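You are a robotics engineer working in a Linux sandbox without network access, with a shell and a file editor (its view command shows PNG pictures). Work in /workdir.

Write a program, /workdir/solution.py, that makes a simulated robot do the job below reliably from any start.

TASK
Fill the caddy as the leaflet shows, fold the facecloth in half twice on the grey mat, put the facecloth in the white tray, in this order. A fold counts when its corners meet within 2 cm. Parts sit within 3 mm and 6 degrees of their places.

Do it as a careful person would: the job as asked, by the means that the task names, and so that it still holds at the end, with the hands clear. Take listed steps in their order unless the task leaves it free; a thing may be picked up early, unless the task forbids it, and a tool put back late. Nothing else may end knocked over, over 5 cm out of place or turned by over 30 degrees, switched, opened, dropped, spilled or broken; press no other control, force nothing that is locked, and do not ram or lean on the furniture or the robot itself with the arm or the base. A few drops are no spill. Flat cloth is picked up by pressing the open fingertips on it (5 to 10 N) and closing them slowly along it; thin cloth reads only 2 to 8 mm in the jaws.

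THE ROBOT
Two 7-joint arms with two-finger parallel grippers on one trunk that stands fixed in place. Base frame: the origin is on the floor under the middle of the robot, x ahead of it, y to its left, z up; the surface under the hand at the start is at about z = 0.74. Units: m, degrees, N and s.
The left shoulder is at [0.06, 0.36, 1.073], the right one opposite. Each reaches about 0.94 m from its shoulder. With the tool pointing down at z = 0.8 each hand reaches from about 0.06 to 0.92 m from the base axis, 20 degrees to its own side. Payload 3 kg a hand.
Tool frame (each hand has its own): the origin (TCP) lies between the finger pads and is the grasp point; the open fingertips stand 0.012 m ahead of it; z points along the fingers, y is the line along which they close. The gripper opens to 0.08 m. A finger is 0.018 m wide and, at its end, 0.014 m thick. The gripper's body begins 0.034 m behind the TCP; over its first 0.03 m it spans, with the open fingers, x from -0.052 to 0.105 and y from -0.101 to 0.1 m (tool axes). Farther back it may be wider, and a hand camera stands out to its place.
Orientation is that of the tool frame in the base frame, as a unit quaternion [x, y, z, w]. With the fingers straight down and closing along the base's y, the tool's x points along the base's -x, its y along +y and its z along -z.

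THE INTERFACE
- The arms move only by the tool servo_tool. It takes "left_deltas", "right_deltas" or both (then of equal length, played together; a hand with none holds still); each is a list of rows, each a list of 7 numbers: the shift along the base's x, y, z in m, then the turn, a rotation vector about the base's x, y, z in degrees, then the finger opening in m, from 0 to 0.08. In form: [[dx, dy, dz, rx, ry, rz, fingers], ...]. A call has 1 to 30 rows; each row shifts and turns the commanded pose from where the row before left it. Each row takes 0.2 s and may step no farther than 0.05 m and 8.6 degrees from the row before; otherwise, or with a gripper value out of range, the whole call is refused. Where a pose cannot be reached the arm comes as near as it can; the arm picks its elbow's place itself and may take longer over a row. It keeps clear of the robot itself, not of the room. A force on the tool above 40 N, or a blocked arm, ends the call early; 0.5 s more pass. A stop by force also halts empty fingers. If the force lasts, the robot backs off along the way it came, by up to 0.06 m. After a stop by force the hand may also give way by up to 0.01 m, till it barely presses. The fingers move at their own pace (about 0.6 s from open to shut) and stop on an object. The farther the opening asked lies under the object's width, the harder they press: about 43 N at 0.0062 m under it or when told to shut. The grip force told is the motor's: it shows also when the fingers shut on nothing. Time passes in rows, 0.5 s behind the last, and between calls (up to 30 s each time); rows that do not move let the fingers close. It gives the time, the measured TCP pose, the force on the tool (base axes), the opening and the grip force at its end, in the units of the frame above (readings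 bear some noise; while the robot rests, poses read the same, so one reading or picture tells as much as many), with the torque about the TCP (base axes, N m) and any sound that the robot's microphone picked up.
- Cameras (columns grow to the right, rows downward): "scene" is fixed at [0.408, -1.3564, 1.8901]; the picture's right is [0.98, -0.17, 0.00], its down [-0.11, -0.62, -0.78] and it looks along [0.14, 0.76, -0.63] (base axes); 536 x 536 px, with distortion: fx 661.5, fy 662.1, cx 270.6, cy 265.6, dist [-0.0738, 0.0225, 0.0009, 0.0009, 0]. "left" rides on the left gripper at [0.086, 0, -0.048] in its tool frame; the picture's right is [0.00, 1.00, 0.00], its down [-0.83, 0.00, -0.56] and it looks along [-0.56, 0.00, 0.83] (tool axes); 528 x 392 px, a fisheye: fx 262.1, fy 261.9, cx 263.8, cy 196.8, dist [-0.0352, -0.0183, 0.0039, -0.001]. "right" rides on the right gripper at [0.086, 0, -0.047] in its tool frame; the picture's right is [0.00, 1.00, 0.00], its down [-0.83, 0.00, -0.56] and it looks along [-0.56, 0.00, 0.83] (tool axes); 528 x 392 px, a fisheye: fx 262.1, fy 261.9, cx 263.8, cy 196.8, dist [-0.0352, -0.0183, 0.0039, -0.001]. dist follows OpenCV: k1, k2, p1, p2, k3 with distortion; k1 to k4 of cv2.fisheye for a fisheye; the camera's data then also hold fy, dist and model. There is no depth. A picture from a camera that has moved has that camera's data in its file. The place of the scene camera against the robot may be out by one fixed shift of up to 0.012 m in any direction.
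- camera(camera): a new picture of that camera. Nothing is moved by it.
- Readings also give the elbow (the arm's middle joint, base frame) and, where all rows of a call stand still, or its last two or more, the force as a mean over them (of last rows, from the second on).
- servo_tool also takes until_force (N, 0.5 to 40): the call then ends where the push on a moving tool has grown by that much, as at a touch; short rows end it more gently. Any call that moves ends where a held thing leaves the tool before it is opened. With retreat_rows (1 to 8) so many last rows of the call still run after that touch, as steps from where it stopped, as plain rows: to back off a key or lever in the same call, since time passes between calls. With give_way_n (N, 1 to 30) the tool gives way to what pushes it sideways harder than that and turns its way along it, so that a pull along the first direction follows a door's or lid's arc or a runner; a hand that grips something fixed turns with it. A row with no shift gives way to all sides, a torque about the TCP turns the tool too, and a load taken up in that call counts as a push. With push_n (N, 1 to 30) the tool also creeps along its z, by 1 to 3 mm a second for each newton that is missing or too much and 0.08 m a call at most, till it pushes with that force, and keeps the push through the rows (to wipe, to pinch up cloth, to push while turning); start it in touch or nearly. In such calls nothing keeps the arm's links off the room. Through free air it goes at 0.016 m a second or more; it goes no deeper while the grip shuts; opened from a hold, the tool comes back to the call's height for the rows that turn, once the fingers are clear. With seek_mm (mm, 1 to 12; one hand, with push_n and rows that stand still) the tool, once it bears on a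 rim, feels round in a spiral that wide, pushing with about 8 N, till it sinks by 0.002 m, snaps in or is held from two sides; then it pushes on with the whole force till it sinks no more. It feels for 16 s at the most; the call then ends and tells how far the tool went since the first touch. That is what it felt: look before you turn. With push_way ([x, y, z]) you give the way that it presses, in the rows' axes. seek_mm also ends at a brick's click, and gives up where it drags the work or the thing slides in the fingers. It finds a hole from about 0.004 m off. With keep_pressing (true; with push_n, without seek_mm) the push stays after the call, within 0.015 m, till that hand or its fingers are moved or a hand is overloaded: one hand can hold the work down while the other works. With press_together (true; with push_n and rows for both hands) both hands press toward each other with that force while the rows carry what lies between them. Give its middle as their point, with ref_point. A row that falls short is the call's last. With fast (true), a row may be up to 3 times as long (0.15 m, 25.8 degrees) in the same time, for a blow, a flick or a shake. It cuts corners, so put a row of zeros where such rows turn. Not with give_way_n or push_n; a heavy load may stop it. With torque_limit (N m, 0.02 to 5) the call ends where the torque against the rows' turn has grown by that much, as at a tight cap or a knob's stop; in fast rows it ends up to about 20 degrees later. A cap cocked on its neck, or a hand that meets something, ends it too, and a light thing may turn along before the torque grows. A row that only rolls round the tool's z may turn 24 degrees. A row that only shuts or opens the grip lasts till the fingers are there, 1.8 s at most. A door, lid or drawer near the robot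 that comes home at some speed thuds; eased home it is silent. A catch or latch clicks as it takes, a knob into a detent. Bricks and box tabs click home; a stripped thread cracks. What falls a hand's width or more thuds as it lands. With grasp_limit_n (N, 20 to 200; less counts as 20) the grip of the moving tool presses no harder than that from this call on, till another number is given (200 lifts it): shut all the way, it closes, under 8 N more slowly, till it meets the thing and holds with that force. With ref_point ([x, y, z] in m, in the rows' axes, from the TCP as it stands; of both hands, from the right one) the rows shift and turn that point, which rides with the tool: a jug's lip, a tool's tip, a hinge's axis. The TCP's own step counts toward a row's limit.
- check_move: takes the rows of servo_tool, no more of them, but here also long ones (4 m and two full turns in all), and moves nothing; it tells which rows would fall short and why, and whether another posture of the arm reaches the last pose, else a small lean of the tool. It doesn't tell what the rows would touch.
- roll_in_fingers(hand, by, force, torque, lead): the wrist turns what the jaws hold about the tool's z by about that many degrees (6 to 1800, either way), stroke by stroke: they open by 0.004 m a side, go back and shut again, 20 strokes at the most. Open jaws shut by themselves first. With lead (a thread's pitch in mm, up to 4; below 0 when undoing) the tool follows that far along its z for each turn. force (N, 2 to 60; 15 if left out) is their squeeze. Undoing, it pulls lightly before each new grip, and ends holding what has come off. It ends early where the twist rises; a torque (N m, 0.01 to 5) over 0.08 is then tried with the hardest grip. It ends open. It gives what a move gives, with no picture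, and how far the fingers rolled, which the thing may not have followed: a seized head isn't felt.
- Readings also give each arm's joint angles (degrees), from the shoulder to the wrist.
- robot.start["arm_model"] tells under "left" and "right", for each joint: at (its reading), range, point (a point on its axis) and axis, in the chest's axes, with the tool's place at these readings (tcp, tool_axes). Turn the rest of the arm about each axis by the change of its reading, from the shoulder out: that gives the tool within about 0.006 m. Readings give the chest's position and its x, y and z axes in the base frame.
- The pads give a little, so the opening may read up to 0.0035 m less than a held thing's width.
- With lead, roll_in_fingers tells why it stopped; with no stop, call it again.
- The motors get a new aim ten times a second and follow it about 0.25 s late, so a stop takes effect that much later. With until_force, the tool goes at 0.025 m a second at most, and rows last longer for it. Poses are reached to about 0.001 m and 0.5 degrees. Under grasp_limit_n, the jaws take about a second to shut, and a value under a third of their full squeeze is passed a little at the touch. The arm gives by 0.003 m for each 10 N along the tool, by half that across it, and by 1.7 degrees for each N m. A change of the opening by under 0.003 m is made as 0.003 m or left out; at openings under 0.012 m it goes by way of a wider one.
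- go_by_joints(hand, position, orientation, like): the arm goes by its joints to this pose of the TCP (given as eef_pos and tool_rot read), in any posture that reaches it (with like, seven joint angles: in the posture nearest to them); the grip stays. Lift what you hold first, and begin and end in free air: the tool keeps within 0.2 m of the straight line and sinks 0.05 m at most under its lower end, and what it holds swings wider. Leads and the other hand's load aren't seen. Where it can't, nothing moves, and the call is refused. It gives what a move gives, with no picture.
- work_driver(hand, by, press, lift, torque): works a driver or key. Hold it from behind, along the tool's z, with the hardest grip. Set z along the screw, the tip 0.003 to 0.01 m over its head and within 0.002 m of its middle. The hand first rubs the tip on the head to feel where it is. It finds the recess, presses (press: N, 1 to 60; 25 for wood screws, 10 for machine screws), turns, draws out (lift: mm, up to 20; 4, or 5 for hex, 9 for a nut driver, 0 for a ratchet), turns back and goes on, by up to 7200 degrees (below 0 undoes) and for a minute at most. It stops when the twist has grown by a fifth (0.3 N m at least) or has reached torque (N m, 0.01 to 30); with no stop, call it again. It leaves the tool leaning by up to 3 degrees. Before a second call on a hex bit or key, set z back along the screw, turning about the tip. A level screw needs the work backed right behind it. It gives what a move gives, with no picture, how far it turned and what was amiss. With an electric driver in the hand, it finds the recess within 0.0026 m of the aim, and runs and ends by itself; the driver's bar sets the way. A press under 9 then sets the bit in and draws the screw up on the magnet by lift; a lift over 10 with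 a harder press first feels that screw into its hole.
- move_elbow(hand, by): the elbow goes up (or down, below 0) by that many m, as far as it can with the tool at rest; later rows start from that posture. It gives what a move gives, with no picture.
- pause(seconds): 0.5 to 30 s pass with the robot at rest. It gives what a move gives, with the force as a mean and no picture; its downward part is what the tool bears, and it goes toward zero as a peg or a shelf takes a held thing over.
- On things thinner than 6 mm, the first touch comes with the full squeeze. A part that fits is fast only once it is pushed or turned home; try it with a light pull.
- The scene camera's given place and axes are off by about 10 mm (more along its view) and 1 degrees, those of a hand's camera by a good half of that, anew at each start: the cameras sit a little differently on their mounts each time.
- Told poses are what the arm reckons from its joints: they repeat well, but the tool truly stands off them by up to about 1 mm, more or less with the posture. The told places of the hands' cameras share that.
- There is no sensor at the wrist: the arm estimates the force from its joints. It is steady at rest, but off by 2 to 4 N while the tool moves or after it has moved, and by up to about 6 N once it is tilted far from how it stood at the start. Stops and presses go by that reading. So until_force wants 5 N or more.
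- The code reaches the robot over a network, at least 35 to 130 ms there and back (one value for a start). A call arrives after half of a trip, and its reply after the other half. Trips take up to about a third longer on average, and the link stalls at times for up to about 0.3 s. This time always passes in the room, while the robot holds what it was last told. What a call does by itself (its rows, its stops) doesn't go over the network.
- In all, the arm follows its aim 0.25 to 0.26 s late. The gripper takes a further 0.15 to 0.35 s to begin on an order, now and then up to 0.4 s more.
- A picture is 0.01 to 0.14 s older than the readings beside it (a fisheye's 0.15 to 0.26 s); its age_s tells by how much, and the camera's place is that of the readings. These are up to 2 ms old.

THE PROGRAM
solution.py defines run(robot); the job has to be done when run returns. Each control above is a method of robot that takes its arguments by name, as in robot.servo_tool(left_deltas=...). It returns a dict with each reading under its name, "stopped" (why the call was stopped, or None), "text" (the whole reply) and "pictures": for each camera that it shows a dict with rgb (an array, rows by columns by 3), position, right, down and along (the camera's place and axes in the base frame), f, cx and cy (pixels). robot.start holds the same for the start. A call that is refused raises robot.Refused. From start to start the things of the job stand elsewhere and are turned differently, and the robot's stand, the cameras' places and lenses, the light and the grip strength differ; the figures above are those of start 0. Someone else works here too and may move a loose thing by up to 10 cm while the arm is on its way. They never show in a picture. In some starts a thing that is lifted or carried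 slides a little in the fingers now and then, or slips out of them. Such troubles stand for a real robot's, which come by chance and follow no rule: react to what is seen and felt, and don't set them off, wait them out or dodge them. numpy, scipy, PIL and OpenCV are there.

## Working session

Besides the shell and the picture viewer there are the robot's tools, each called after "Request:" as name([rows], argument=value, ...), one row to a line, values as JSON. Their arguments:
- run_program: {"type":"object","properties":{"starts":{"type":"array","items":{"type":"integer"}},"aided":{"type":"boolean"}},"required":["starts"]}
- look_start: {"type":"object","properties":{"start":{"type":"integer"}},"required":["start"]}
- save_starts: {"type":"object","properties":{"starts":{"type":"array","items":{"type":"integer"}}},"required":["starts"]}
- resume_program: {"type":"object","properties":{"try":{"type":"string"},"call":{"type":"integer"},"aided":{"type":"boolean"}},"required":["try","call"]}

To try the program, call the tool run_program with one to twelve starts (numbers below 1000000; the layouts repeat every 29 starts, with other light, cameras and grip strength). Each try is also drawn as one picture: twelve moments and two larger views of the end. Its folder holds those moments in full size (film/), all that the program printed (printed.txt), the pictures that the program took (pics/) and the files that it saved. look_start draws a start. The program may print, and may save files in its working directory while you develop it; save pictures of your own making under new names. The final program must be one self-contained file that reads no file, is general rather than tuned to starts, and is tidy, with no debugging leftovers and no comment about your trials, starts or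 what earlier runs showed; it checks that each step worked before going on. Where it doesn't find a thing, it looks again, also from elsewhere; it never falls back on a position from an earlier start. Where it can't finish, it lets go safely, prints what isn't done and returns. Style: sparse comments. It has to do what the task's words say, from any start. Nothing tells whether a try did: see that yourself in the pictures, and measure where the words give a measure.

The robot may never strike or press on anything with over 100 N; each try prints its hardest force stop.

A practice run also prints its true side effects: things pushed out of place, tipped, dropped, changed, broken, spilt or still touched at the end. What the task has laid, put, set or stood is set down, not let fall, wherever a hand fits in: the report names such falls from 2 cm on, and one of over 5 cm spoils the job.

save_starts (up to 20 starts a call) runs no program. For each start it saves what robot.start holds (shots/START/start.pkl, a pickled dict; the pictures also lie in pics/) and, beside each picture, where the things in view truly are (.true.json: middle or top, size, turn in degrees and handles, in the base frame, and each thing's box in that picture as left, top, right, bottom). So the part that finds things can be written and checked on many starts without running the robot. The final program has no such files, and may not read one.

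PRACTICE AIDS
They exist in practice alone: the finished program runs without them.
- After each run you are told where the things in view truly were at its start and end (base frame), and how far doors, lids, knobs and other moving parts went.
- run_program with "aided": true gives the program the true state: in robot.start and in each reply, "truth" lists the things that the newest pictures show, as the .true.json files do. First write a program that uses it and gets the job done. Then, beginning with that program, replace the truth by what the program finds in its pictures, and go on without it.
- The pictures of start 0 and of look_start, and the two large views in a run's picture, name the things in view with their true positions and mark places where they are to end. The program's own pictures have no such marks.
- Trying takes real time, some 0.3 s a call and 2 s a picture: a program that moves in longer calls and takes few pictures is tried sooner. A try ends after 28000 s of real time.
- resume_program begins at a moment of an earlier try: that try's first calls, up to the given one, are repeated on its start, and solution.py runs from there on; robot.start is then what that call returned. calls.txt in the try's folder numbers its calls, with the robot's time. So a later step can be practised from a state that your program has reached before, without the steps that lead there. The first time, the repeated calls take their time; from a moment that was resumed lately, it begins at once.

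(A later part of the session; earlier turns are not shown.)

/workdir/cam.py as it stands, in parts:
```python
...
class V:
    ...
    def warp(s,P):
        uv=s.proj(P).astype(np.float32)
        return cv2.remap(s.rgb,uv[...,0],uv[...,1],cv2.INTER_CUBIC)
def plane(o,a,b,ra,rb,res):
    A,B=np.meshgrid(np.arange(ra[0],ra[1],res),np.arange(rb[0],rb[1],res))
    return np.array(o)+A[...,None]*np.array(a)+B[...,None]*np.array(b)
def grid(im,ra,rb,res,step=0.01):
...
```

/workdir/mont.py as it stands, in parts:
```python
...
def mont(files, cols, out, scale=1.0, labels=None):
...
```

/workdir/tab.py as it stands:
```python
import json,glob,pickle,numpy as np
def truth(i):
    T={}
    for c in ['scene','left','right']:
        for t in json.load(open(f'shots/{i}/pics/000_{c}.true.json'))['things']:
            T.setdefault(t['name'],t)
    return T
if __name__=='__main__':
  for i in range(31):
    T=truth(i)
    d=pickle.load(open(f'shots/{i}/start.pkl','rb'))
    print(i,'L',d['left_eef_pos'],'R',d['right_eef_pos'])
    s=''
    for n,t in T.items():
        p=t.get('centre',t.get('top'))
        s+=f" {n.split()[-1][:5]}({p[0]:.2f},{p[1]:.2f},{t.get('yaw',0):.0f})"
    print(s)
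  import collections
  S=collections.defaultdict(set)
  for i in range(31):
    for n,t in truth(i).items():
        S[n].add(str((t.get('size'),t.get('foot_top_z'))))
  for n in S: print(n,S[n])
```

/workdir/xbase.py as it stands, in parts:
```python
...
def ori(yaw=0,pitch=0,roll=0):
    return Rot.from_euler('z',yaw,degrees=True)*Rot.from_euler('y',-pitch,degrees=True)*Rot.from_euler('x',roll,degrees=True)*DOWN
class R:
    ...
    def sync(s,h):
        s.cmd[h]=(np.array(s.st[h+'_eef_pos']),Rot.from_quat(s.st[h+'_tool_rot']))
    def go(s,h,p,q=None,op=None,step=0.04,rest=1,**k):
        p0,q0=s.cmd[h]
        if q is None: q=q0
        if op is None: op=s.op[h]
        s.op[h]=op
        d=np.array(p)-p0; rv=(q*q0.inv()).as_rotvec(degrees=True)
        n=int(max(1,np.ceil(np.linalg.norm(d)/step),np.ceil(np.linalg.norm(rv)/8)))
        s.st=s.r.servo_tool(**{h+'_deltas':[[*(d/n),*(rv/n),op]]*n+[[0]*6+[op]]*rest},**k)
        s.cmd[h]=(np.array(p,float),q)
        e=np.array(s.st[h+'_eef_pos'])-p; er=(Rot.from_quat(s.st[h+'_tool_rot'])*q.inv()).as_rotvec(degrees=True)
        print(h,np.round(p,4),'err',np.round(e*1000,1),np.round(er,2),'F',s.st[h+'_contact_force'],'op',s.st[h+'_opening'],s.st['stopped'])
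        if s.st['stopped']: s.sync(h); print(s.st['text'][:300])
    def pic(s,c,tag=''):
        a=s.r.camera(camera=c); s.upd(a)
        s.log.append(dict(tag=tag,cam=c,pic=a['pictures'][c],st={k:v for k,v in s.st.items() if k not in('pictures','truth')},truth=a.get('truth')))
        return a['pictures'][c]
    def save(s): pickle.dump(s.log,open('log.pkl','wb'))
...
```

View /workdir/runs/005_start1/film.png

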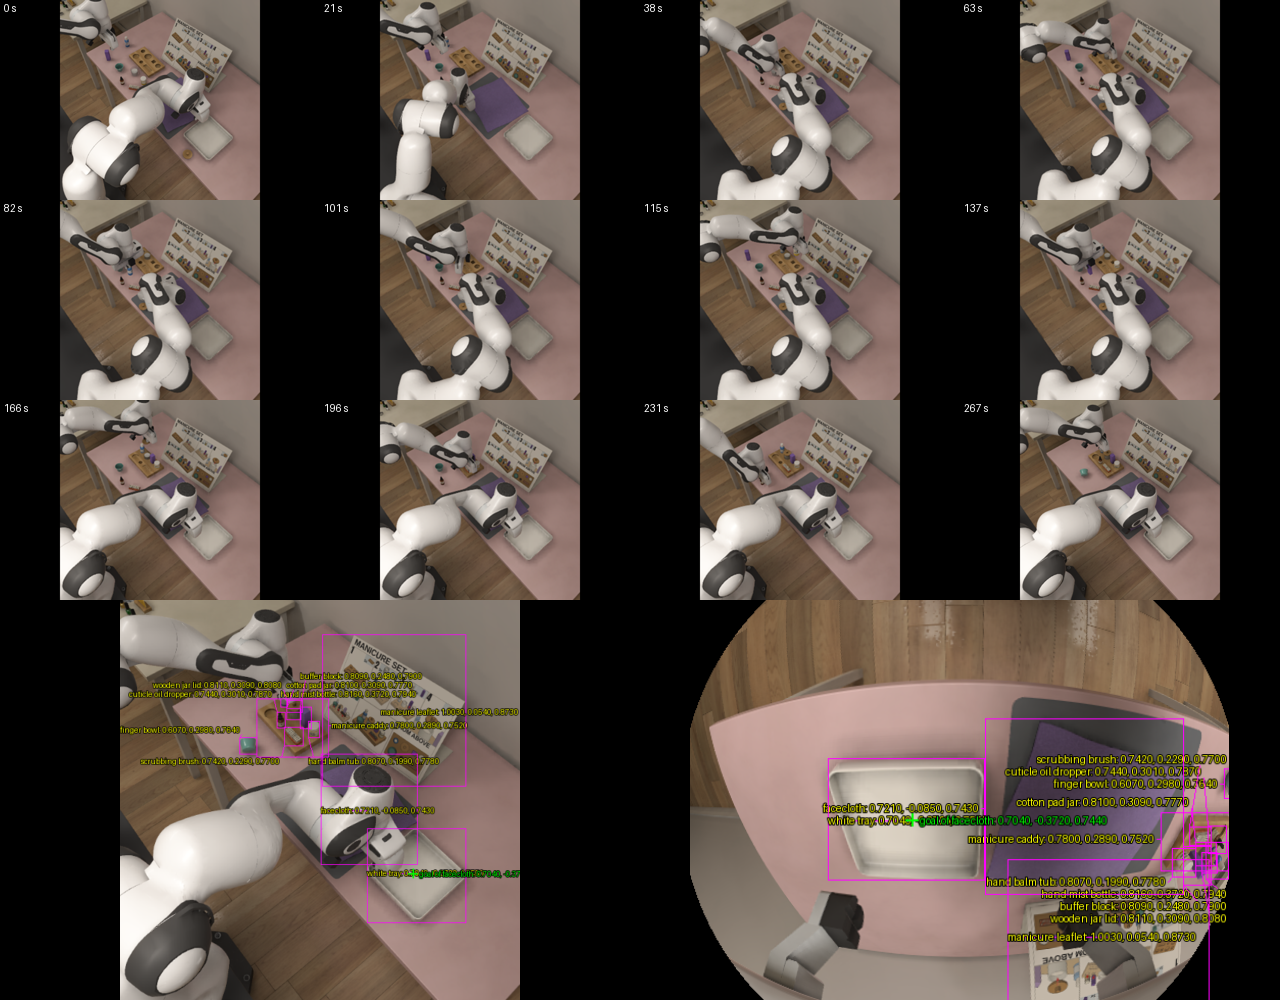

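```bash
cd /workdir; cat > t.py <<'E'
from cam import *; from mont import *
L=pickle.load(open('runs/005_start1/log.pkl','rb'))
ims=[]
for l in L:
    if l['tag'].startswith('side') and 'bowl' not in l['tag']:
        h='left' if l['cam']=='right' else 'right'
        v=V(l['pic']); R=Rot.from_quat(l['st'][h+'_tool_rot']).as_matrix(); p=l['st'][h+'_eef_pos']
        ra,rb=(-.04,.04),(-.03,.09)
        ims.append(grid(v.warp(plane(p,R[:,1],R[:,2],ra,rb,.00025)),ra,rb,.00025))
    if 'bowl' in l['tag']: print(l['tag'],[t for t in l['truth'] if 'bowl' in t['name']])
mont(ims,4,'v/a.png')
f=[l for l in L if l['tag'] in('pre finger bowl','over cotton pad jar','over hand mist bottle','over hand balm tub','over buffer block','over wooden jar lid','over scrubbing brush','over cuticle oil dropper','after cuticle oil dropper')]
mont([cv2.rotate(l['pic']['rgb'][...,::-1].copy(),cv2.ROTATE_180) for l in f],3,'v/b.png',1,[l['tag'] for l in f])
E
python3 t.py
```

```text
hover finger bowl [{'name': 'finger bowl', 'centre': [0.611, 0.36, 0.757], 'size': [0.056, 0.055, 0.035], 'yaw': -122.0, 'tilt': 0, 'foot_top_z': [0.74, 0.775]}]
pre finger bowl [{'name': 'finger bowl', 'centre': [0.603, 0.291, 0.766], 'size': [0.056, 0.055, 0.035], 'yaw': -98.0, 'tilt': 61, 'foot_top_z': [0.729, 0.803]}]
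side finger bowl [{'name': 'finger bowl', 'centre': [0.607, 0.298, 0.764], 'size': [0.056, 0.055, 0.035], 'yaw': -74.0, 'tilt': 79, 'foot_top_z': [0.728, 0.799]}]
held finger bowl [{'name': 'finger bowl', 'centre': [0.607, 0.298, 0.764], 'size': [0.056, 0.055, 0.035], 'yaw': -74.0, 'tilt': 79, 'foot_top_z': [0.728, 0.799]}]
over finger bowl [{'name': 'finger bowl', 'centre': [0.607, 0.298, 0.764], 'size': [0.056, 0.055, 0.035], 'yaw': -74.0, 'tilt': 79, 'foot_top_z': [0.728, 0.799]}]
in finger bowl [{'name': 'finger bowl', 'centre': [0.607, 0.298, 0.764], 'size': [0.056, 0.055, 0.035], 'yaw': -74.0, 'tilt': 79, 'foot_top_z': [0.728, 0.799]}]
after finger bowl [{'name': 'finger bowl', 'centre': [0.607, 0.298, 0.764], 'size': [0.056, 0.055, 0.035], 'yaw': -74.0, 'tilt': 79, 'foot_top_z': [0.728, 0.799]}]
```

View /workdir/v/a.png

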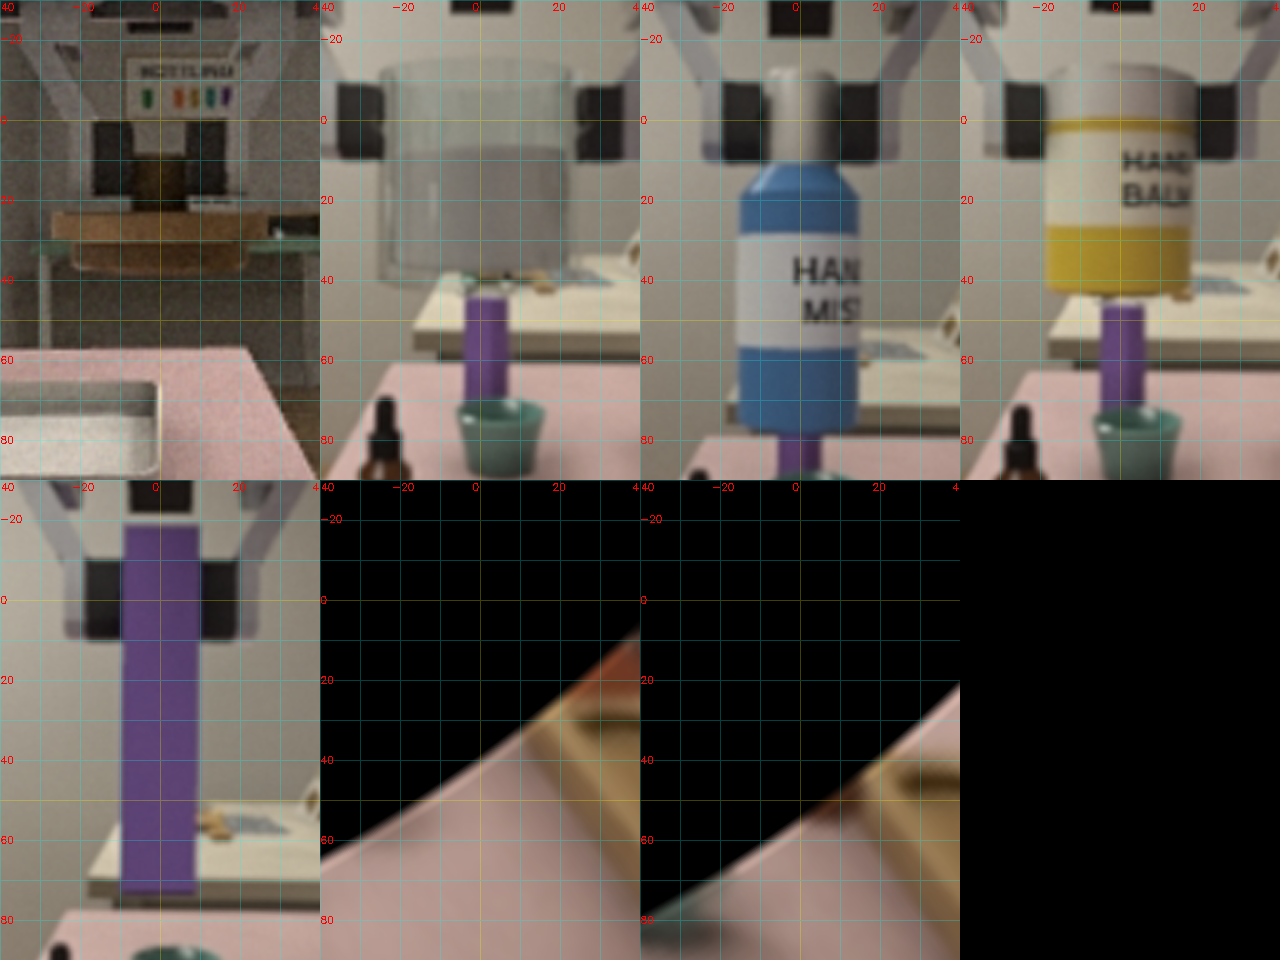

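View /workdir/v/b.png

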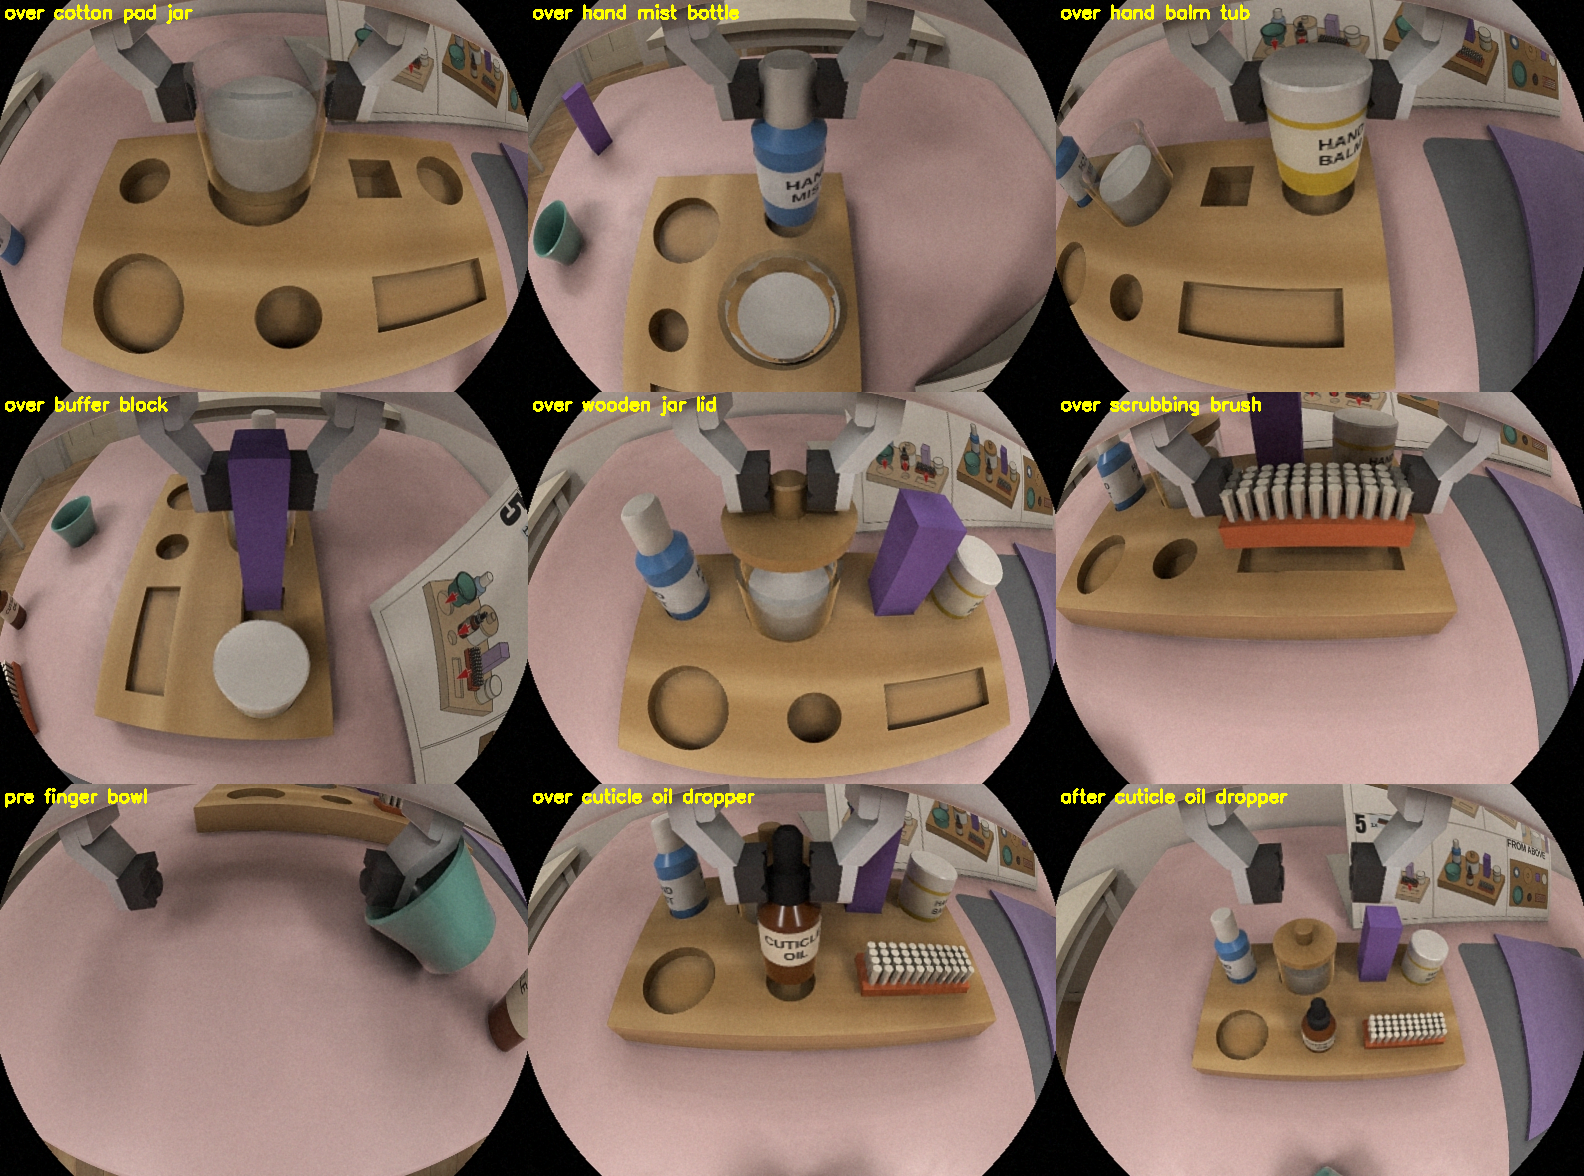

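```bash
cd /workdir; cat > t.py <<'E'
from tab import *
for i in range(29):
    T=truth(i); c=np.array(T['facecloth']['own_corners'])[:,:2]; m=np.array(T['grey mat']['top'][:2])
    ce=c.mean(0); far=c[c[:,0]>ce[0]]; far=far[np.argsort(-far[:,1])]; near=c[c[:,0]<ce[0]]; near=near[np.argsort(-near[:,1])]
    d=far.mean(0)-near.mean(0)
    tr=np.array(T['white tray']['centre'][:2])
    print(i,'mat',m,'off',np.round(ce-m,3),'ang %.0f'%np.degrees(np.arctan2(d[1],d[0])),'len %.3f %.3f'%(np.linalg.norm(d),np.linalg.norm(far[0]-far[1])),'far',far.ravel(),'reach %.3f %.3f'%(np.linalg.norm(far[0]-[.06,.36]),np.linalg.norm(far[1]-[.06,-.36])),'tray %.3f'%np.linalg.norm(tr-[.06,-.36]), T.get('manicure leaflet',''))
E
python3 t.py
```

```text
0 mat [ 0.695 -0.06 ] off [-0.007 -0.024] ang 5 len 0.284 0.301 far [ 0.813  0.078  0.845 -0.221] reach 0.804 0.797 tray 0.677 
1 mat [ 0.695 -0.06 ] off [ 0.021 -0.022] ang -10 len 0.284 0.301 far [ 0.88   0.041  0.832 -0.256] reach 0.880 0.779 tray 0.644 
2 mat [ 0.695 -0.01 ] off [-0.001 -0.013] ang -4 len 0.284 0.301 far [ 0.843  0.117  0.827 -0.184] reach 0.820 0.787 tray 0.660 Traceback (most recent call last):
  File "/workdir/t.py", line 6, in <module>
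    tr=np.array(T['white tray']['centre'][:2])
                ~^^^^^^^^^^^^^^
KeyError: 'white tray'
```

```bash
cd /workdir; sed -i "s/T\['white tray'\]\['centre'\]/T['tray']['top']/" t.py; python3 t.py
```

```text
0 mat [ 0.695 -0.06 ] off [-0.007 -0.024] ang 5 len 0.284 0.301 far [ 0.813  0.078  0.845 -0.221] reach 0.804 0.797 tray 0.677 
1 mat [ 0.695 -0.06 ] off [ 0.021 -0.022] ang -10 len 0.284 0.301 far [ 0.88   0.041  0.832 -0.256] reach 0.880 0.779 tray 0.644 
2 mat [ 0.695 -0.01 ] off [-0.001 -0.013] ang -4 len 0.284 0.301 far [ 0.843  0.117  0.827 -0.184] reach 0.820 0.787 tray 0.660 
3 mat [ 0.695 -0.11 ] off [0.039 0.008] ang -1 len 0.284 0.301 far [ 0.874  0.047  0.878 -0.254] reach 0.872 0.825 tray 0.766 
4 mat [ 0.745 -0.06 ] off [-0.02  -0.023] ang 3 len 0.284 0.301 far [ 0.856  0.075  0.878 -0.225] reach 0.845 0.829 tray 0.832 
5 mat [0.695 0.04 ] off [0.041 0.008] ang -3 len 0.283 0.301 far [ 0.882  0.191  0.873 -0.11 ] reach 0.839 0.851 tray 0.711 
6 mat [ 0.695 -0.06 ] off [ 0.02  -0.017] ang -8 len 0.283 0.301 far [ 0.873  0.053  0.838 -0.246] reach 0.869 0.786 tray 0.703 
7 mat [ 0.695 -0.16 ] off [ 0.019 -0.039] ang -1 len 0.284 0.301 far [ 0.856 -0.051  0.856 -0.352] reach 0.896 0.796 tray 0.790 
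8 mat [0.745 0.04 ] off [-0.029  0.008] ang 2 len 0.284 0.301 far [ 0.849  0.203  0.867 -0.097] reach 0.804 0.849 tray 0.766 
9 mat [ 0.695 -0.06 ] off [ 0.034 -0.016] ang -5 len 0.284 0.301 far [ 0.88   0.062  0.861 -0.238] reach 0.872 0.810 tray 0.679 
10 mat [ 0.695 -0.06 ] off [ 0.03  -0.024] ang -6 len 0.283 0.301 far [ 0.88   0.05   0.852 -0.25 ] reach 0.877 0.800 tray 0.703 
11 mat [0.695 0.04 ] off [0.022 0.007] ang -5 len 0.284 0.302 far [ 0.869  0.185  0.848 -0.116] reach 0.828 0.825 tray 0.754 
12 mat [ 0.695 -0.06 ] off [ 0.008 -0.025] ang 4 len 0.283 0.300 far [ 0.831  0.075  0.858 -0.224] reach 0.822 0.810 tray 0.725 
13 mat [ 0.695 -0.06 ] off [ 0.016 -0.046] ang 2 len 0.279 0.300 far [ 0.842  0.048  0.859 -0.252] reach 0.842 0.806 tray 0.652 
14 mat [ 0.695 -0.16 ] off [ 0.006 -0.024] ang 8 len 0.284 0.301 far [ 0.818 -0.016  0.865 -0.313] reach 0.846 0.806 tray 0.784 
15 mat [ 0.695 -0.06 ] off [0.02  0.001] ang 2 len 0.284 0.301 far [ 0.848  0.096  0.866 -0.204] reach 0.831 0.821 tray 0.737 
16 mat [ 0.695 -0.06 ] off [ 0.007 -0.02 ] ang 6 len 0.284 0.300 far [ 0.826  0.083  0.861 -0.215] reach 0.815 0.814 tray 0.728 
17 mat [ 0.745 -0.01 ] off [ 0.023 -0.024] ang -1 len 0.284 0.301 far [ 0.91   0.114  0.91  -0.187] reach 0.885 0.867 tray 0.799 
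18 mat [ 0.695 -0.16 ] off [ 0.029 -0.011] ang 2 len 0.283 0.301 far [ 0.858 -0.016  0.873 -0.317] reach 0.882 0.814 tray 0.677 
19 mat [ 0.695 -0.16 ] off [0.014 0.012] ang -10 len 0.283 0.301 far [ 0.87  -0.023  0.826 -0.321] reach 0.896 0.767 tray 0.741 
20 mat [0.745 0.04 ] off [ 0.019 -0.016] ang -4 len 0.284 0.300 far [ 0.913  0.164  0.898 -0.136] reach 0.875 0.867 tray 0.729 
21 mat [ 0.695 -0.01 ] off [0.006 0.024] ang -0 len 0.284 0.301 far [ 0.841  0.164  0.845 -0.137] reach 0.805 0.816 tray 0.684 
22 mat [ 0.695 -0.06 ] off [-0.029  0.002] ang 1 len 0.284 0.300 far [ 0.801  0.095  0.815 -0.205] reach 0.787 0.771 tray 0.772 
23 mat [0.695 0.04 ] off [ 0.033 -0.027] ang 3 len 0.284 0.301 far [ 0.857  0.171  0.882 -0.129] reach 0.819 0.854 tray 0.752 
24 mat [ 0.695 -0.11 ] off [ 0.016 -0.019] ang 3 len 0.283 0.301 far [ 0.841  0.029  0.864 -0.271] reach 0.848 0.809 tray 0.650 
25 mat [ 0.695 -0.11 ] off [-0.025 -0.005] ang 1 len 0.284 0.300 far [ 0.805  0.038  0.819 -0.262] reach 0.812 0.765 tray 0.675 
26 mat [ 0.695 -0.01 ] off [0.025 0.007] ang 8 len 0.283 0.300 far [ 0.838  0.164  0.883 -0.133] reach 0.802 0.854 tray 0.757 
27 mat [0.695 0.04 ] off [-0.004  0.002] ang 1 len 0.284 0.301 far [ 0.826  0.195  0.84  -0.106] reach 0.784 0.820 tray 0.764 
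28 mat [ 0.695 -0.06 ] off [0.014 0.006] ang -0 len 0.284 0.301 far [ 0.849  0.095  0.853 -0.206] reach 0.832 0.808 tray 0.730 
```

```bash
cd /workdir; cat > xcloth.py <<'E'
def go2(r,P,Q=None,op=None,step=0.02,rest=0,**k):
    # P: dict hand -> list of waypoints
    rows={h:[] for h in P}; m=len(next(iter(P.values())))
    for i in range(m):
        D={}
        for h in P:
            p0,q0=r.cmd[h]; q=Q[h][i] if Q else q0
            D[h]=(np.array(P[h][i])-p0,(q*q0.inv()).as_rotvec(degrees=True)); r.cmd[h]=(np.array(P[h][i],float),q)
            if op is not None: r.op[h]=op
        n=int(max(1,*[np.ceil(max(np.linalg.norm(d)/step,np.linalg.norm(v)/8)) for d,v in D.values()]))
        for h,(d,v) in D.items(): rows[h]+=[[*(d/n),*(v/n),r.op[h]]]*n
    for h in P: rows[h]+=[[0]*6+[r.op[h]]]*rest
    N=len(rows[h])
    for i in range(0,N,30):
        r.st=r.r.servo_tool(**{h+'_deltas':rows[h][i:i+30] for h in P},**k)
        if r.st['stopped']: print('STOP',r.st['stopped'])
    for h in P: print(h,np.round(r.cmd[h][0],3),'err',np.round((np.array(r.st[h+'_eef_pos'])-r.cmd[h][0])*1000,1),r.st[h+'_contact_force'],r.st[h+'_opening'])
def pinch(r,h,p,q,w,f=7,n=8):
    r.go(h,[*p,0.80],q,op=w); r.go(h,[*p,0.768])
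    r.go(h,[*p,0.74],step=0.005,until_force=5,rest=0); r.sync(h)
    r.st=r.r.servo_tool(**{h+'_deltas':[[0]*6+[w]]*3+[[0]*6+[o] for o in np.linspace(w,0,n+1)[1:]]+[[0]*7]*2},push_n=f); r.sync(h); r.op[h]=0
    print('pinch',r.st[h+'_eef_pos'],r.st[h+'_opening'],r.st[h+'_contact_force'],r.st['stopped'])
def corners(r):
    t=r.T['facecloth']; print('CLOTH',t['own_corners'],t['top_z'],t['lies_open']); return np.array(t['own_corners'])[:,:2]
def unit(v): return v/np.linalg.norm(v)
E
cat xbase.py xcloth.py > solution.py; cat >> solution.py <<'E'
def run(robot):
    r=R(robot); c=corners(r); ce=c.mean(0)
    far=c[c[:,0]>ce[0]]; far=far[np.argsort(-far[:,1])]; near=c[c[:,0]<ce[0]]; near=near[np.argsort(-near[:,1])]
    ex=unit(far.mean(0)-near.mean(0)); ey=np.array([-ex[1],ex[0]]); yaw=np.degrees(np.arctan2(ex[1],ex[0]))
    a,b,w=0.012,0.028,0.035
    G={'left':far[0]-ex*a-ey*b,'right':far[1]-ex*a+ey*b}; E={'left':near[0]+ex*a-ey*b,'right':near[1]+ex*a+ey*b}
    for h in G: pinch(r,h,G[h],ori(yaw),w); r.pic(h,'pinched')
    z0=0.757
    def path(h,ts): return [[*(G[h]+(E[h]-G[h])*(1-np.cos(t))/2),z0+0.095*np.sin(t)] for t in np.radians(ts)]
    go2(r,{h:path(h,[15,30,45]) for h in G},rest=2); r.pic('left','up'); r.pic('scene','up')
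    go2(r,{h:path(h,[60,75,90,105,120]) for h in G},rest=2); r.pic('left','mid'); r.pic('scene','mid')
    go2(r,{h:path(h,[135,150,165,177]) for h in G},rest=2); r.pic('left','down'); r.pic('scene','down'); corners(r)
    go2(r,{h:[r.cmd[h][0]] for h in G},op=0.03,rest=3)
    go2(r,{h:[r.cmd[h][0]+[0,0,0.06]] for h in G},rest=2); r.pic('left','open'); r.pic('right','open'); corners(r)
    r.go('left',[0.5,0.35,0.95]); r.go('right',[0.62,-0.06,0.95],rest=2); r.pic('right','top'); corners(r)
    r.save()
E
cat > show.py <<'E'
import sys,pickle,cv2,glob; from mont import mont
d=sorted(glob.glob('runs/*'))[-1] if sys.argv[1]=='last' else glob.glob(f'runs/{int(sys.argv[1]):03d}*')[0]
L=pickle.load(open(d+'/log.pkl','rb'))
tags=sys.argv[4:]
L=[l for l in L if not tags or any(t in l['tag'] for t in tags)]
mont([cv2.rotate(l['pic']['rgb'][...,::-1].copy(),cv2.ROTATE_180) if l['cam']!='scene' else l['pic']['rgb'][72:464,4:532,::-1].copy() for l in L],int(sys.argv[2]),'v/a.png',float(sys.argv[3]),[l['tag'] for l in L])
E
```

```text
(no output)
```

Request:
run_program(starts=[22], aided=true)

```text
start 22: the program ran to its end; ended at 42 s after 26 calls; force stops 0; side effects: none; picture: runs/006_start22/film.png
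truly, at the start (base frame, m): manicure caddy middle [0.803, 0.282, 0.752], turned -98.0 degrees; hand mist bottle middle [0.568, 0.454, 0.783], turned 142.0 degrees; cotton pad jar middle [0.655, 0.304, 0.765], turned -156.0 degrees; buffer block middle [0.655, 0.514, 0.782], turned -157.0 degrees; hand balm tub middle [0.666, 0.158, 0.766], turned -46.0 degrees; finger bowl middle [0.646, 0.396, 0.757], turned 168.0 degrees; cuticle oil dropper middle [0.577, 0.355, 0.775], turned -82.0 degrees; scrubbing brush middle [0.562, 0.15, 0.752], turned 62.0 degrees; wooden jar lid middle [0.593, -0.258, 0.753], turned 34.0 degrees; facecloth middle [0.671, -0.061, 0.743], its own corners [[0.518, 0.089, 0.743], [0.531, -0.212, 0.743], [0.815, -0.205, 0.743], [0.801, 0.095, 0.744]], 100% lying open; grey mat top [0.695, -0.06, 0.74], turned -90.0 degrees; tray top [0.832, -0.376, 0.744], turned -127.0 degrees
truly, at the end (base frame, m): manicure caddy middle [0.803, 0.282, 0.752], turned -98.0 degrees; hand mist bottle middle [0.568, 0.454, 0.783], turned 142.0 degrees; cotton pad jar middle [0.655, 0.304, 0.765], turned -156.0 degrees; buffer block middle [0.655, 0.514, 0.782], turned -157.0 degrees; hand balm tub middle [0.666, 0.158, 0.766], turned -46.0 degrees; finger bowl middle [0.646, 0.396, 0.757], turned 168.0 degrees; cuticle oil dropper middle [0.577, 0.355, 0.775], turned -82.0 degrees; scrubbing brush middle [0.562, 0.15, 0.752], turned 62.0 degrees; wooden jar lid middle [0.593, -0.258, 0.753], turned 34.0 degrees; facecloth middle [0.567, -0.059, 0.748], its own corners [[0.525, 0.09, 0.743], [0.541, -0.204, 0.743], [0.558, -0.19, 0.758], [0.537, 0.086, 0.757]], 46% lying open; grey mat top [0.695, -0.06, 0.74], turned -90.0 degrees; tray top [0.832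, -0.376, 0.744], turned -127.0 degrees; white tray middle [0.832, -0.376, 0.755], turned -127.0 degrees; manicure leaflet middle [1.018, 0.112, 0.873], turned -87.0 degrees
, as far along as the tool got
time: 5.9
left_eef_pos: [0.79, 0.0663, 0.7578]
left_tool_rot: [-0.011, 1.0, 0.0, 0.001]
left_contact_force: [-0.9, -0.7, 2.1]
left_ft_torque: [0.1, -0.04, 0.0]
left_opening: 0.0351
left_grip_force: 0.1
left_joint angles: [18.7, 72.7, 6.5, 48.1, -7.2, 59.4, 25.5]
left_elbow: [0.3658, 0.2469, 1.089]
r
pinch [0.7901, 0.0655, 0.7572] 0.0043 [-1.1, -1.4, 7.3] None
right [ 0.8024 -0.1773  0.8   ] err [-0.7 -0.  -0.6] [ 0.11  0.23 -0.05] F [-2.7, -1.9, -3.3] op 0.0354 None
right [ 0.8024 -0.1773  0.768 ] err [ 0.7 -0.  -0.3] [ 0.11  0.12 -0.17] F [-2.0, -3.2, 1.2] op 0.0354 None
right [ 0.8024 -0.1773  0.74  ] err [ 0.5  0.1 16.7] [ 0.23  0.12 -0.05] F [-1.2, -1.6, 2.9] op 0.0354 stopped in row 5 (right hand): the force on the tool changed by as much as was asked; the commanded pose now lies on the row's line, as far along as the tool got
time: 15.3
left_eef_pos: [0.7899, 0.0658, 0.7581]
left_tool_rot: [-0.012, 1.0, 0.0, 0.0]
left_contact_force: [-0.8, -1.3, 2.1]
left_ft_torque: [0.18, 0.07, 0.01]
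left_opening: 0.0043
left_grip_force: 25.4
left_joint angles: [18.8, 72.8, 6.4, 47.8, -7.1, 59.7, 25.7]
left_elbow: [0.3659, 0.2459, 1.088
pinch [0.8031, -0.1754, 0.7557] 0.0035 [-0.3, 2.3, 6.8] None
left [0.752 0.066 0.824] err [-0.5 -0.2 -0.4] [-0.1, -3.1, -0.2] 0.0043
right [ 0.764 -0.178  0.824] err [-0.5 -1.1 -3.5] [-1.2, -0.8, -0.3] 0.0035
left [0.595 0.063 0.839] err [-0.3  0.1 -0.1] [-0.5, -3.1, 0.7] 0.0043
right [ 0.607 -0.182  0.839] err [-1.1 -0.7 -4.2] [-0.3, 2.4, -2.1] 0.0035
left [0.531 0.061 0.762] err [ 0.4 -0.2  2.1] [0.1, -5.0, 4.0] 0.0043
right [ 0.543 -0.184  0.762] err [ 0.2 -1.  -0.5] [1.4, 2.3, 4.2] 0.0035
CLOTH [[0.524, 0.09, 0.743], [0.541, -0.21, 0.742], [0.562, -0.184, 0.748], [0.541, 0.076, 0.749]] 0.761 0.45
left [0.531 0.061 0.762] err [-0.  -0.5  3.5] [-1.0, -1.1, 1.5] 0.0302
right [ 0.543 -0.184  0.762] err [ 0.6 -0.5  1. ] [-1.9, -1.5, -0.6] 0.0302
left [0.531 0.061 0.822] err [-0.2  0.9 -0.5] [-0.7, -1.1, -0.3] 0.0302
right [ 0.543 -0.184  0.822] err [-0.9 -2.4 -3.9] [-1.8, -1.3, -2.8] 0.0305
CLOTH [[0.525, 0.09, 0.743], [0.541, -0.204, 0.743], [0.558, -0.19, 0.758], [0.537, 0.086, 0.757]] 0.765 0.46
left [0.5  0.35 0.95] err [-1.   1.2 -0.3] [-0.11 -0.   -0.  ] F [-1.4, -0.9, 0.9] op 0.0302 None
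right [ 0.62 -0.06  0.95] err [-1.  -2.4 -3.9] [-0.12  0.23 -0.11] F [-0.7, -1.9, -0.8] op 0.0305 None
CLOTH [[0.525, 0.09, 0.743], [0.541, -0.204, 0.743], [0.558, -0.19, 0.758], [0.537, 0.086, 0.757]] 0.765 0.46
```

```bash
cd /workdir; python3 show.py last 4 0.8
```

```text
(no output)
```

View /workdir/v/a.png

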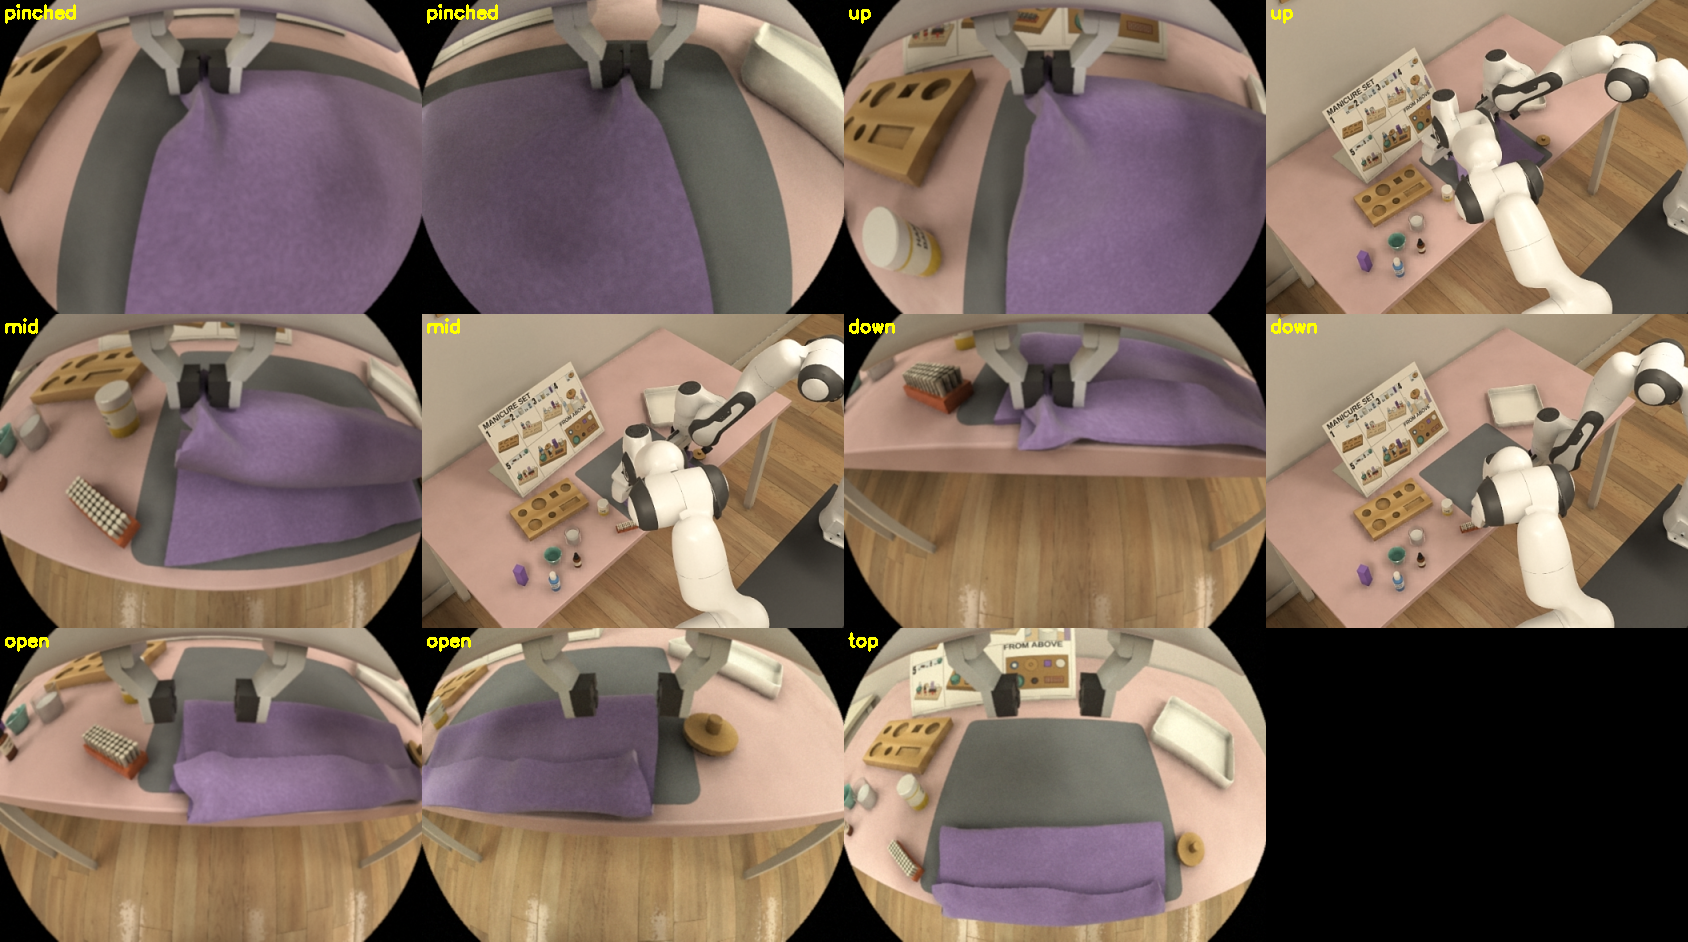

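```bash
cd /workdir; cat xbase.py xcloth.py > solution.py; cat >> solution.py <<'E'
def run(robot):
    r=R(robot); c=corners(r); ce=c.mean(0)
    far=c[c[:,0]>ce[0]]; far=far[np.argsort(-far[:,1])]; near=c[c[:,0]<ce[0]]; near=near[np.argsort(-near[:,1])]
    ex=unit(far.mean(0)-near.mean(0)); ey=np.array([-ex[1],ex[0]]); yaw=np.degrees(np.arctan2(ex[1],ex[0]))
    a,b,w=0.016,0.016,0.025
    S={'left':-1,'right':1}
    G={'left':far[0]-ex*a-ey*b,'right':far[1]-ex*a+ey*b}; E={'left':near[0]+ex*0.006-ey*b,'right':near[1]+ex*0.006+ey*b}
    for h in G: pinch(r,h,G[h],ori(yaw+45*S[h]),w); r.pic(h,'pinched')
    z0=0.757
    def path(h,ts): return [[*(G[h]+(E[h]-G[h])*(1-np.cos(t))/2),z0+0.115*np.sin(t)] for t in np.radians(ts)]
    def turn(h,ts): return [ori(yaw+S[h]*(45+min(t,150)*0.6 if h=='left' else 45+min(t,150)*0.55)) for t in ts]
    for ts,tag in (([15,30,45],'up'),([60,75,90,105,120],'mid'),([135,150,165,176],'down')):
        go2(r,{h:path(h,ts) for h in G},{h:turn(h,ts) for h in G},rest=2); r.pic('left',tag); r.pic('right',tag)
    corners(r)
    go2(r,{h:[r.cmd[h][0]] for h in G},op=0.025,rest=3)
    go2(r,{h:[r.cmd[h][0]+[0,0,0.06]] for h in G},rest=2); r.pic('left','open'); r.pic('right','open'); corners(r)
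    r.go('left',[0.5,0.35,0.95],ori(0)); r.go('right',[0.62,-0.06,0.92],ori(0),op=0.08,rest=2); r.pic('right','top'); corners(r)
    r.save()
E
sed -i "s/if s.st\['stopped'\]: s.sync(h); print(s.st\['text'\]\[:300\])/if s.st['stopped']: s.sync(h)/; s/s.st\[h+'_opening'\],s.st\['stopped'\])/s.st[h+'_opening'],(s.st['stopped'] or '')[:60])/" xbase.py solution.py
```

```text
(no output)
```

Request:
run_program(starts=[22], aided=true)

```text
start 22: the program ran to its end; ended at 41 s after 26 calls; force stops 0; side effects: none; picture: runs/007_start22/film.png
truly, at the start (base frame, m): manicure caddy middle [0.803, 0.282, 0.752], turned -98.0 degrees; hand mist bottle middle [0.568, 0.454, 0.783], turned 142.0 degrees; cotton pad jar middle [0.655, 0.304, 0.765], turned -156.0 degrees; buffer block middle [0.655, 0.514, 0.782], turned -157.0 degrees; hand balm tub middle [0.666, 0.158, 0.766], turned -46.0 degrees; finger bowl middle [0.646, 0.396, 0.757], turned 168.0 degrees; cuticle oil dropper middle [0.577, 0.355, 0.775], turned -82.0 degrees; scrubbing brush middle [0.562, 0.15, 0.752], turned 62.0 degrees; wooden jar lid middle [0.593, -0.258, 0.753], turned 34.0 degrees; facecloth middle [0.671, -0.061, 0.743], its own corners [[0.518, 0.089, 0.743], [0.531, -0.212, 0.743], [0.815, -0.205, 0.743], [0.801, 0.095, 0.744]], 100% lying open; grey mat top [0.695, -0.06, 0.74], turned -90.0 degrees; tray top [0.832, -0.376, 0.744], turned -127.0 degrees
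truly, at the end (base frame, m): manicure caddy middle [0.803, 0.282, 0.752], turned -98.0 degrees; hand mist bottle middle [0.568, 0.454, 0.783], turned 142.0 degrees; cotton pad jar middle [0.655, 0.304, 0.765], turned -156.0 degrees; buffer block middle [0.655, 0.514, 0.782], turned -157.0 degrees; hand balm tub middle [0.666, 0.158, 0.766], turned -46.0 degrees; finger bowl middle [0.646, 0.396, 0.757], turned 168.0 degrees; cuticle oil dropper middle [0.577, 0.355, 0.775], turned -82.0 degrees; scrubbing brush middle [0.562, 0.15, 0.752], turned 62.0 degrees; wooden jar lid middle [0.593, -0.258, 0.753], turned 34.0 degrees; facecloth middle [0.683, -0.06, 0.743], its own corners [[0.53, 0.09, 0.743], [0.546, -0.211, 0.743], [0.822, -0.2, 0.743], [0.807, 0.09, 0.744]], 100% lying open; grey mat top [0.695, -0.06, 0.74], turned -90.0 degrees; tray top [0.832, -0.376, 0.744], turned -127.0 degrees; white tray middle [0.832, -0.376, 0.755], turned -127.0 degrees; manicure leaflet middle [1.018, 0.112, 0.873], turned -87.0 degrees
CLOTH [[0.518, 0.089, 0.743], [0.531, -0.212, 0.743], [0.815, -0.205, 0.743], [0.801, 0.095, 0.744]] 0.745 1.0
left [0.7854 0.0786 0.8   ] err [-0.9  0.4 -0.2] [0.   0.   0.15] F [-0.6, -0.9, 0.1] op 0.0248 
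left [0.7854 0.0786 0.768 ] err [-0.7  0.2  0.8] [-0.15 -0.06  0.15] F [-0.9, -0.7, 0.6] op 0.0248 
left [0.7854 0.0786 0.74  ] err [-0.4  0.4 17.9] [-0.15 -0.06  0.15] F [-0.4, -0.8, 1.8] op 0.0248 stopped in row 5 (left hand): the force on the tool changed 
pinch [0.7855, 0.0781, 0.758] 0.0038 [-0.2, -0.6, 1.7] stopped in row 10 (left hand): the held thing left the tool; the commanded pose is now the measured one
right [ 0.7986 -0.1894  0.8   ] err [-0.8  0.6 -0.7] [0.  0.  0.1] F [-2.2, -3.7, -2.2] op 0.0251 
right [ 0.7986 -0.1894  0.768 ] err [-0.3  0.3 -0.4] [ 0.    0.   -0.05] F [-2.6, -1.4, -2.7] op 0.0251 
right [ 0.7986 -0.1894  0.74  ] err [-0.1  0.8 17.3] [ 0.    0.   -0.05] F [-0.4, -2.6, 0.3] op 0.0251 stopped in row 4 (right hand): the force on the tool changed
pinch [0.7994, -0.1887, 0.7561] 0.0 [-0.4, -3.3, 6.9] None
left [0.747 0.078 0.838] err [ 0.2 -0.  -0.5] [-0.6, -0.4, -0.3] 0.0
right [ 0.76  -0.19   0.838] err [-1.1 -0.5 -3.8] [-1.3, -3.8, -0.2] 0.0
left [0.59  0.075 0.857] err [ 0.2 -0.  -0.4] [-0.8, -0.6, 0.5] 0.0
right [ 0.602 -0.194  0.857] err [-1.5 -0.4 -3.8] [-1.0, -1.6, -2.7] 0.0
left [0.525 0.073 0.765] err [ 0.2 -0.5 -0.2] [-0.6, -0.9, 1.2] 0.0
right [ 0.537 -0.196  0.765] err [-1.2 -0.7 -3.8] [0.8, -1.4, -1.2] 0.0
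CLOTH [[0.53, 0.09, 0.743], [0.546, -0.211, 0.743], [0.822, -0.2, 0.743], [0.807, 0.09, 0.744]] 0.746 1.0
left [0.525 0.073 0.765] err [ 0.2 -0.5 -0.2] [-0.7, -0.8, 1.3] 0.0251
right [ 0.537 -0.196  0.765] err [-1.1 -0.7 -3.8] [0.7, -1.2, -0.9] 0.0251
left [0.525 0.073 0.825] err [-0.3  0.2 -0.5] [-0.7, 0.8, -0.1] 0.0251
right [ 0.537 -0.196  0.825] err [-1.7 -0.6 -4.1] [-0.5, -1.2, -1.3] 0.0251
CLOTH [[0.53, 0.09, 0.743], [0.546, -0.211, 0.743], [0.822, -0.2, 0.743], [0.807, 0.09, 0.744]] 0.746 1.0
left [0.5  0.35 0.95] err [-0.9  0.5  0.4] [-0.11 -0.11 -0.11] F [-1.0, -1.1, 1.0] op 0.0251 
right [ 0.62 -0.06  0.92] err [-0.3 -0.8 -3.3] [0.   0.23 0.  ] F [-1.5, -0.9, -1.6] op 0.0799 
CLOTH [[0.53, 0.09, 0.743], [0.546, -0.211, 0.743], [0.822, -0.2, 0.743], [0.807, 0.09, 0.744]] 0.746 1.0
```

```bash
cd /workdir; python3 show.py last 4 0.8
```

```text
(no output)
```

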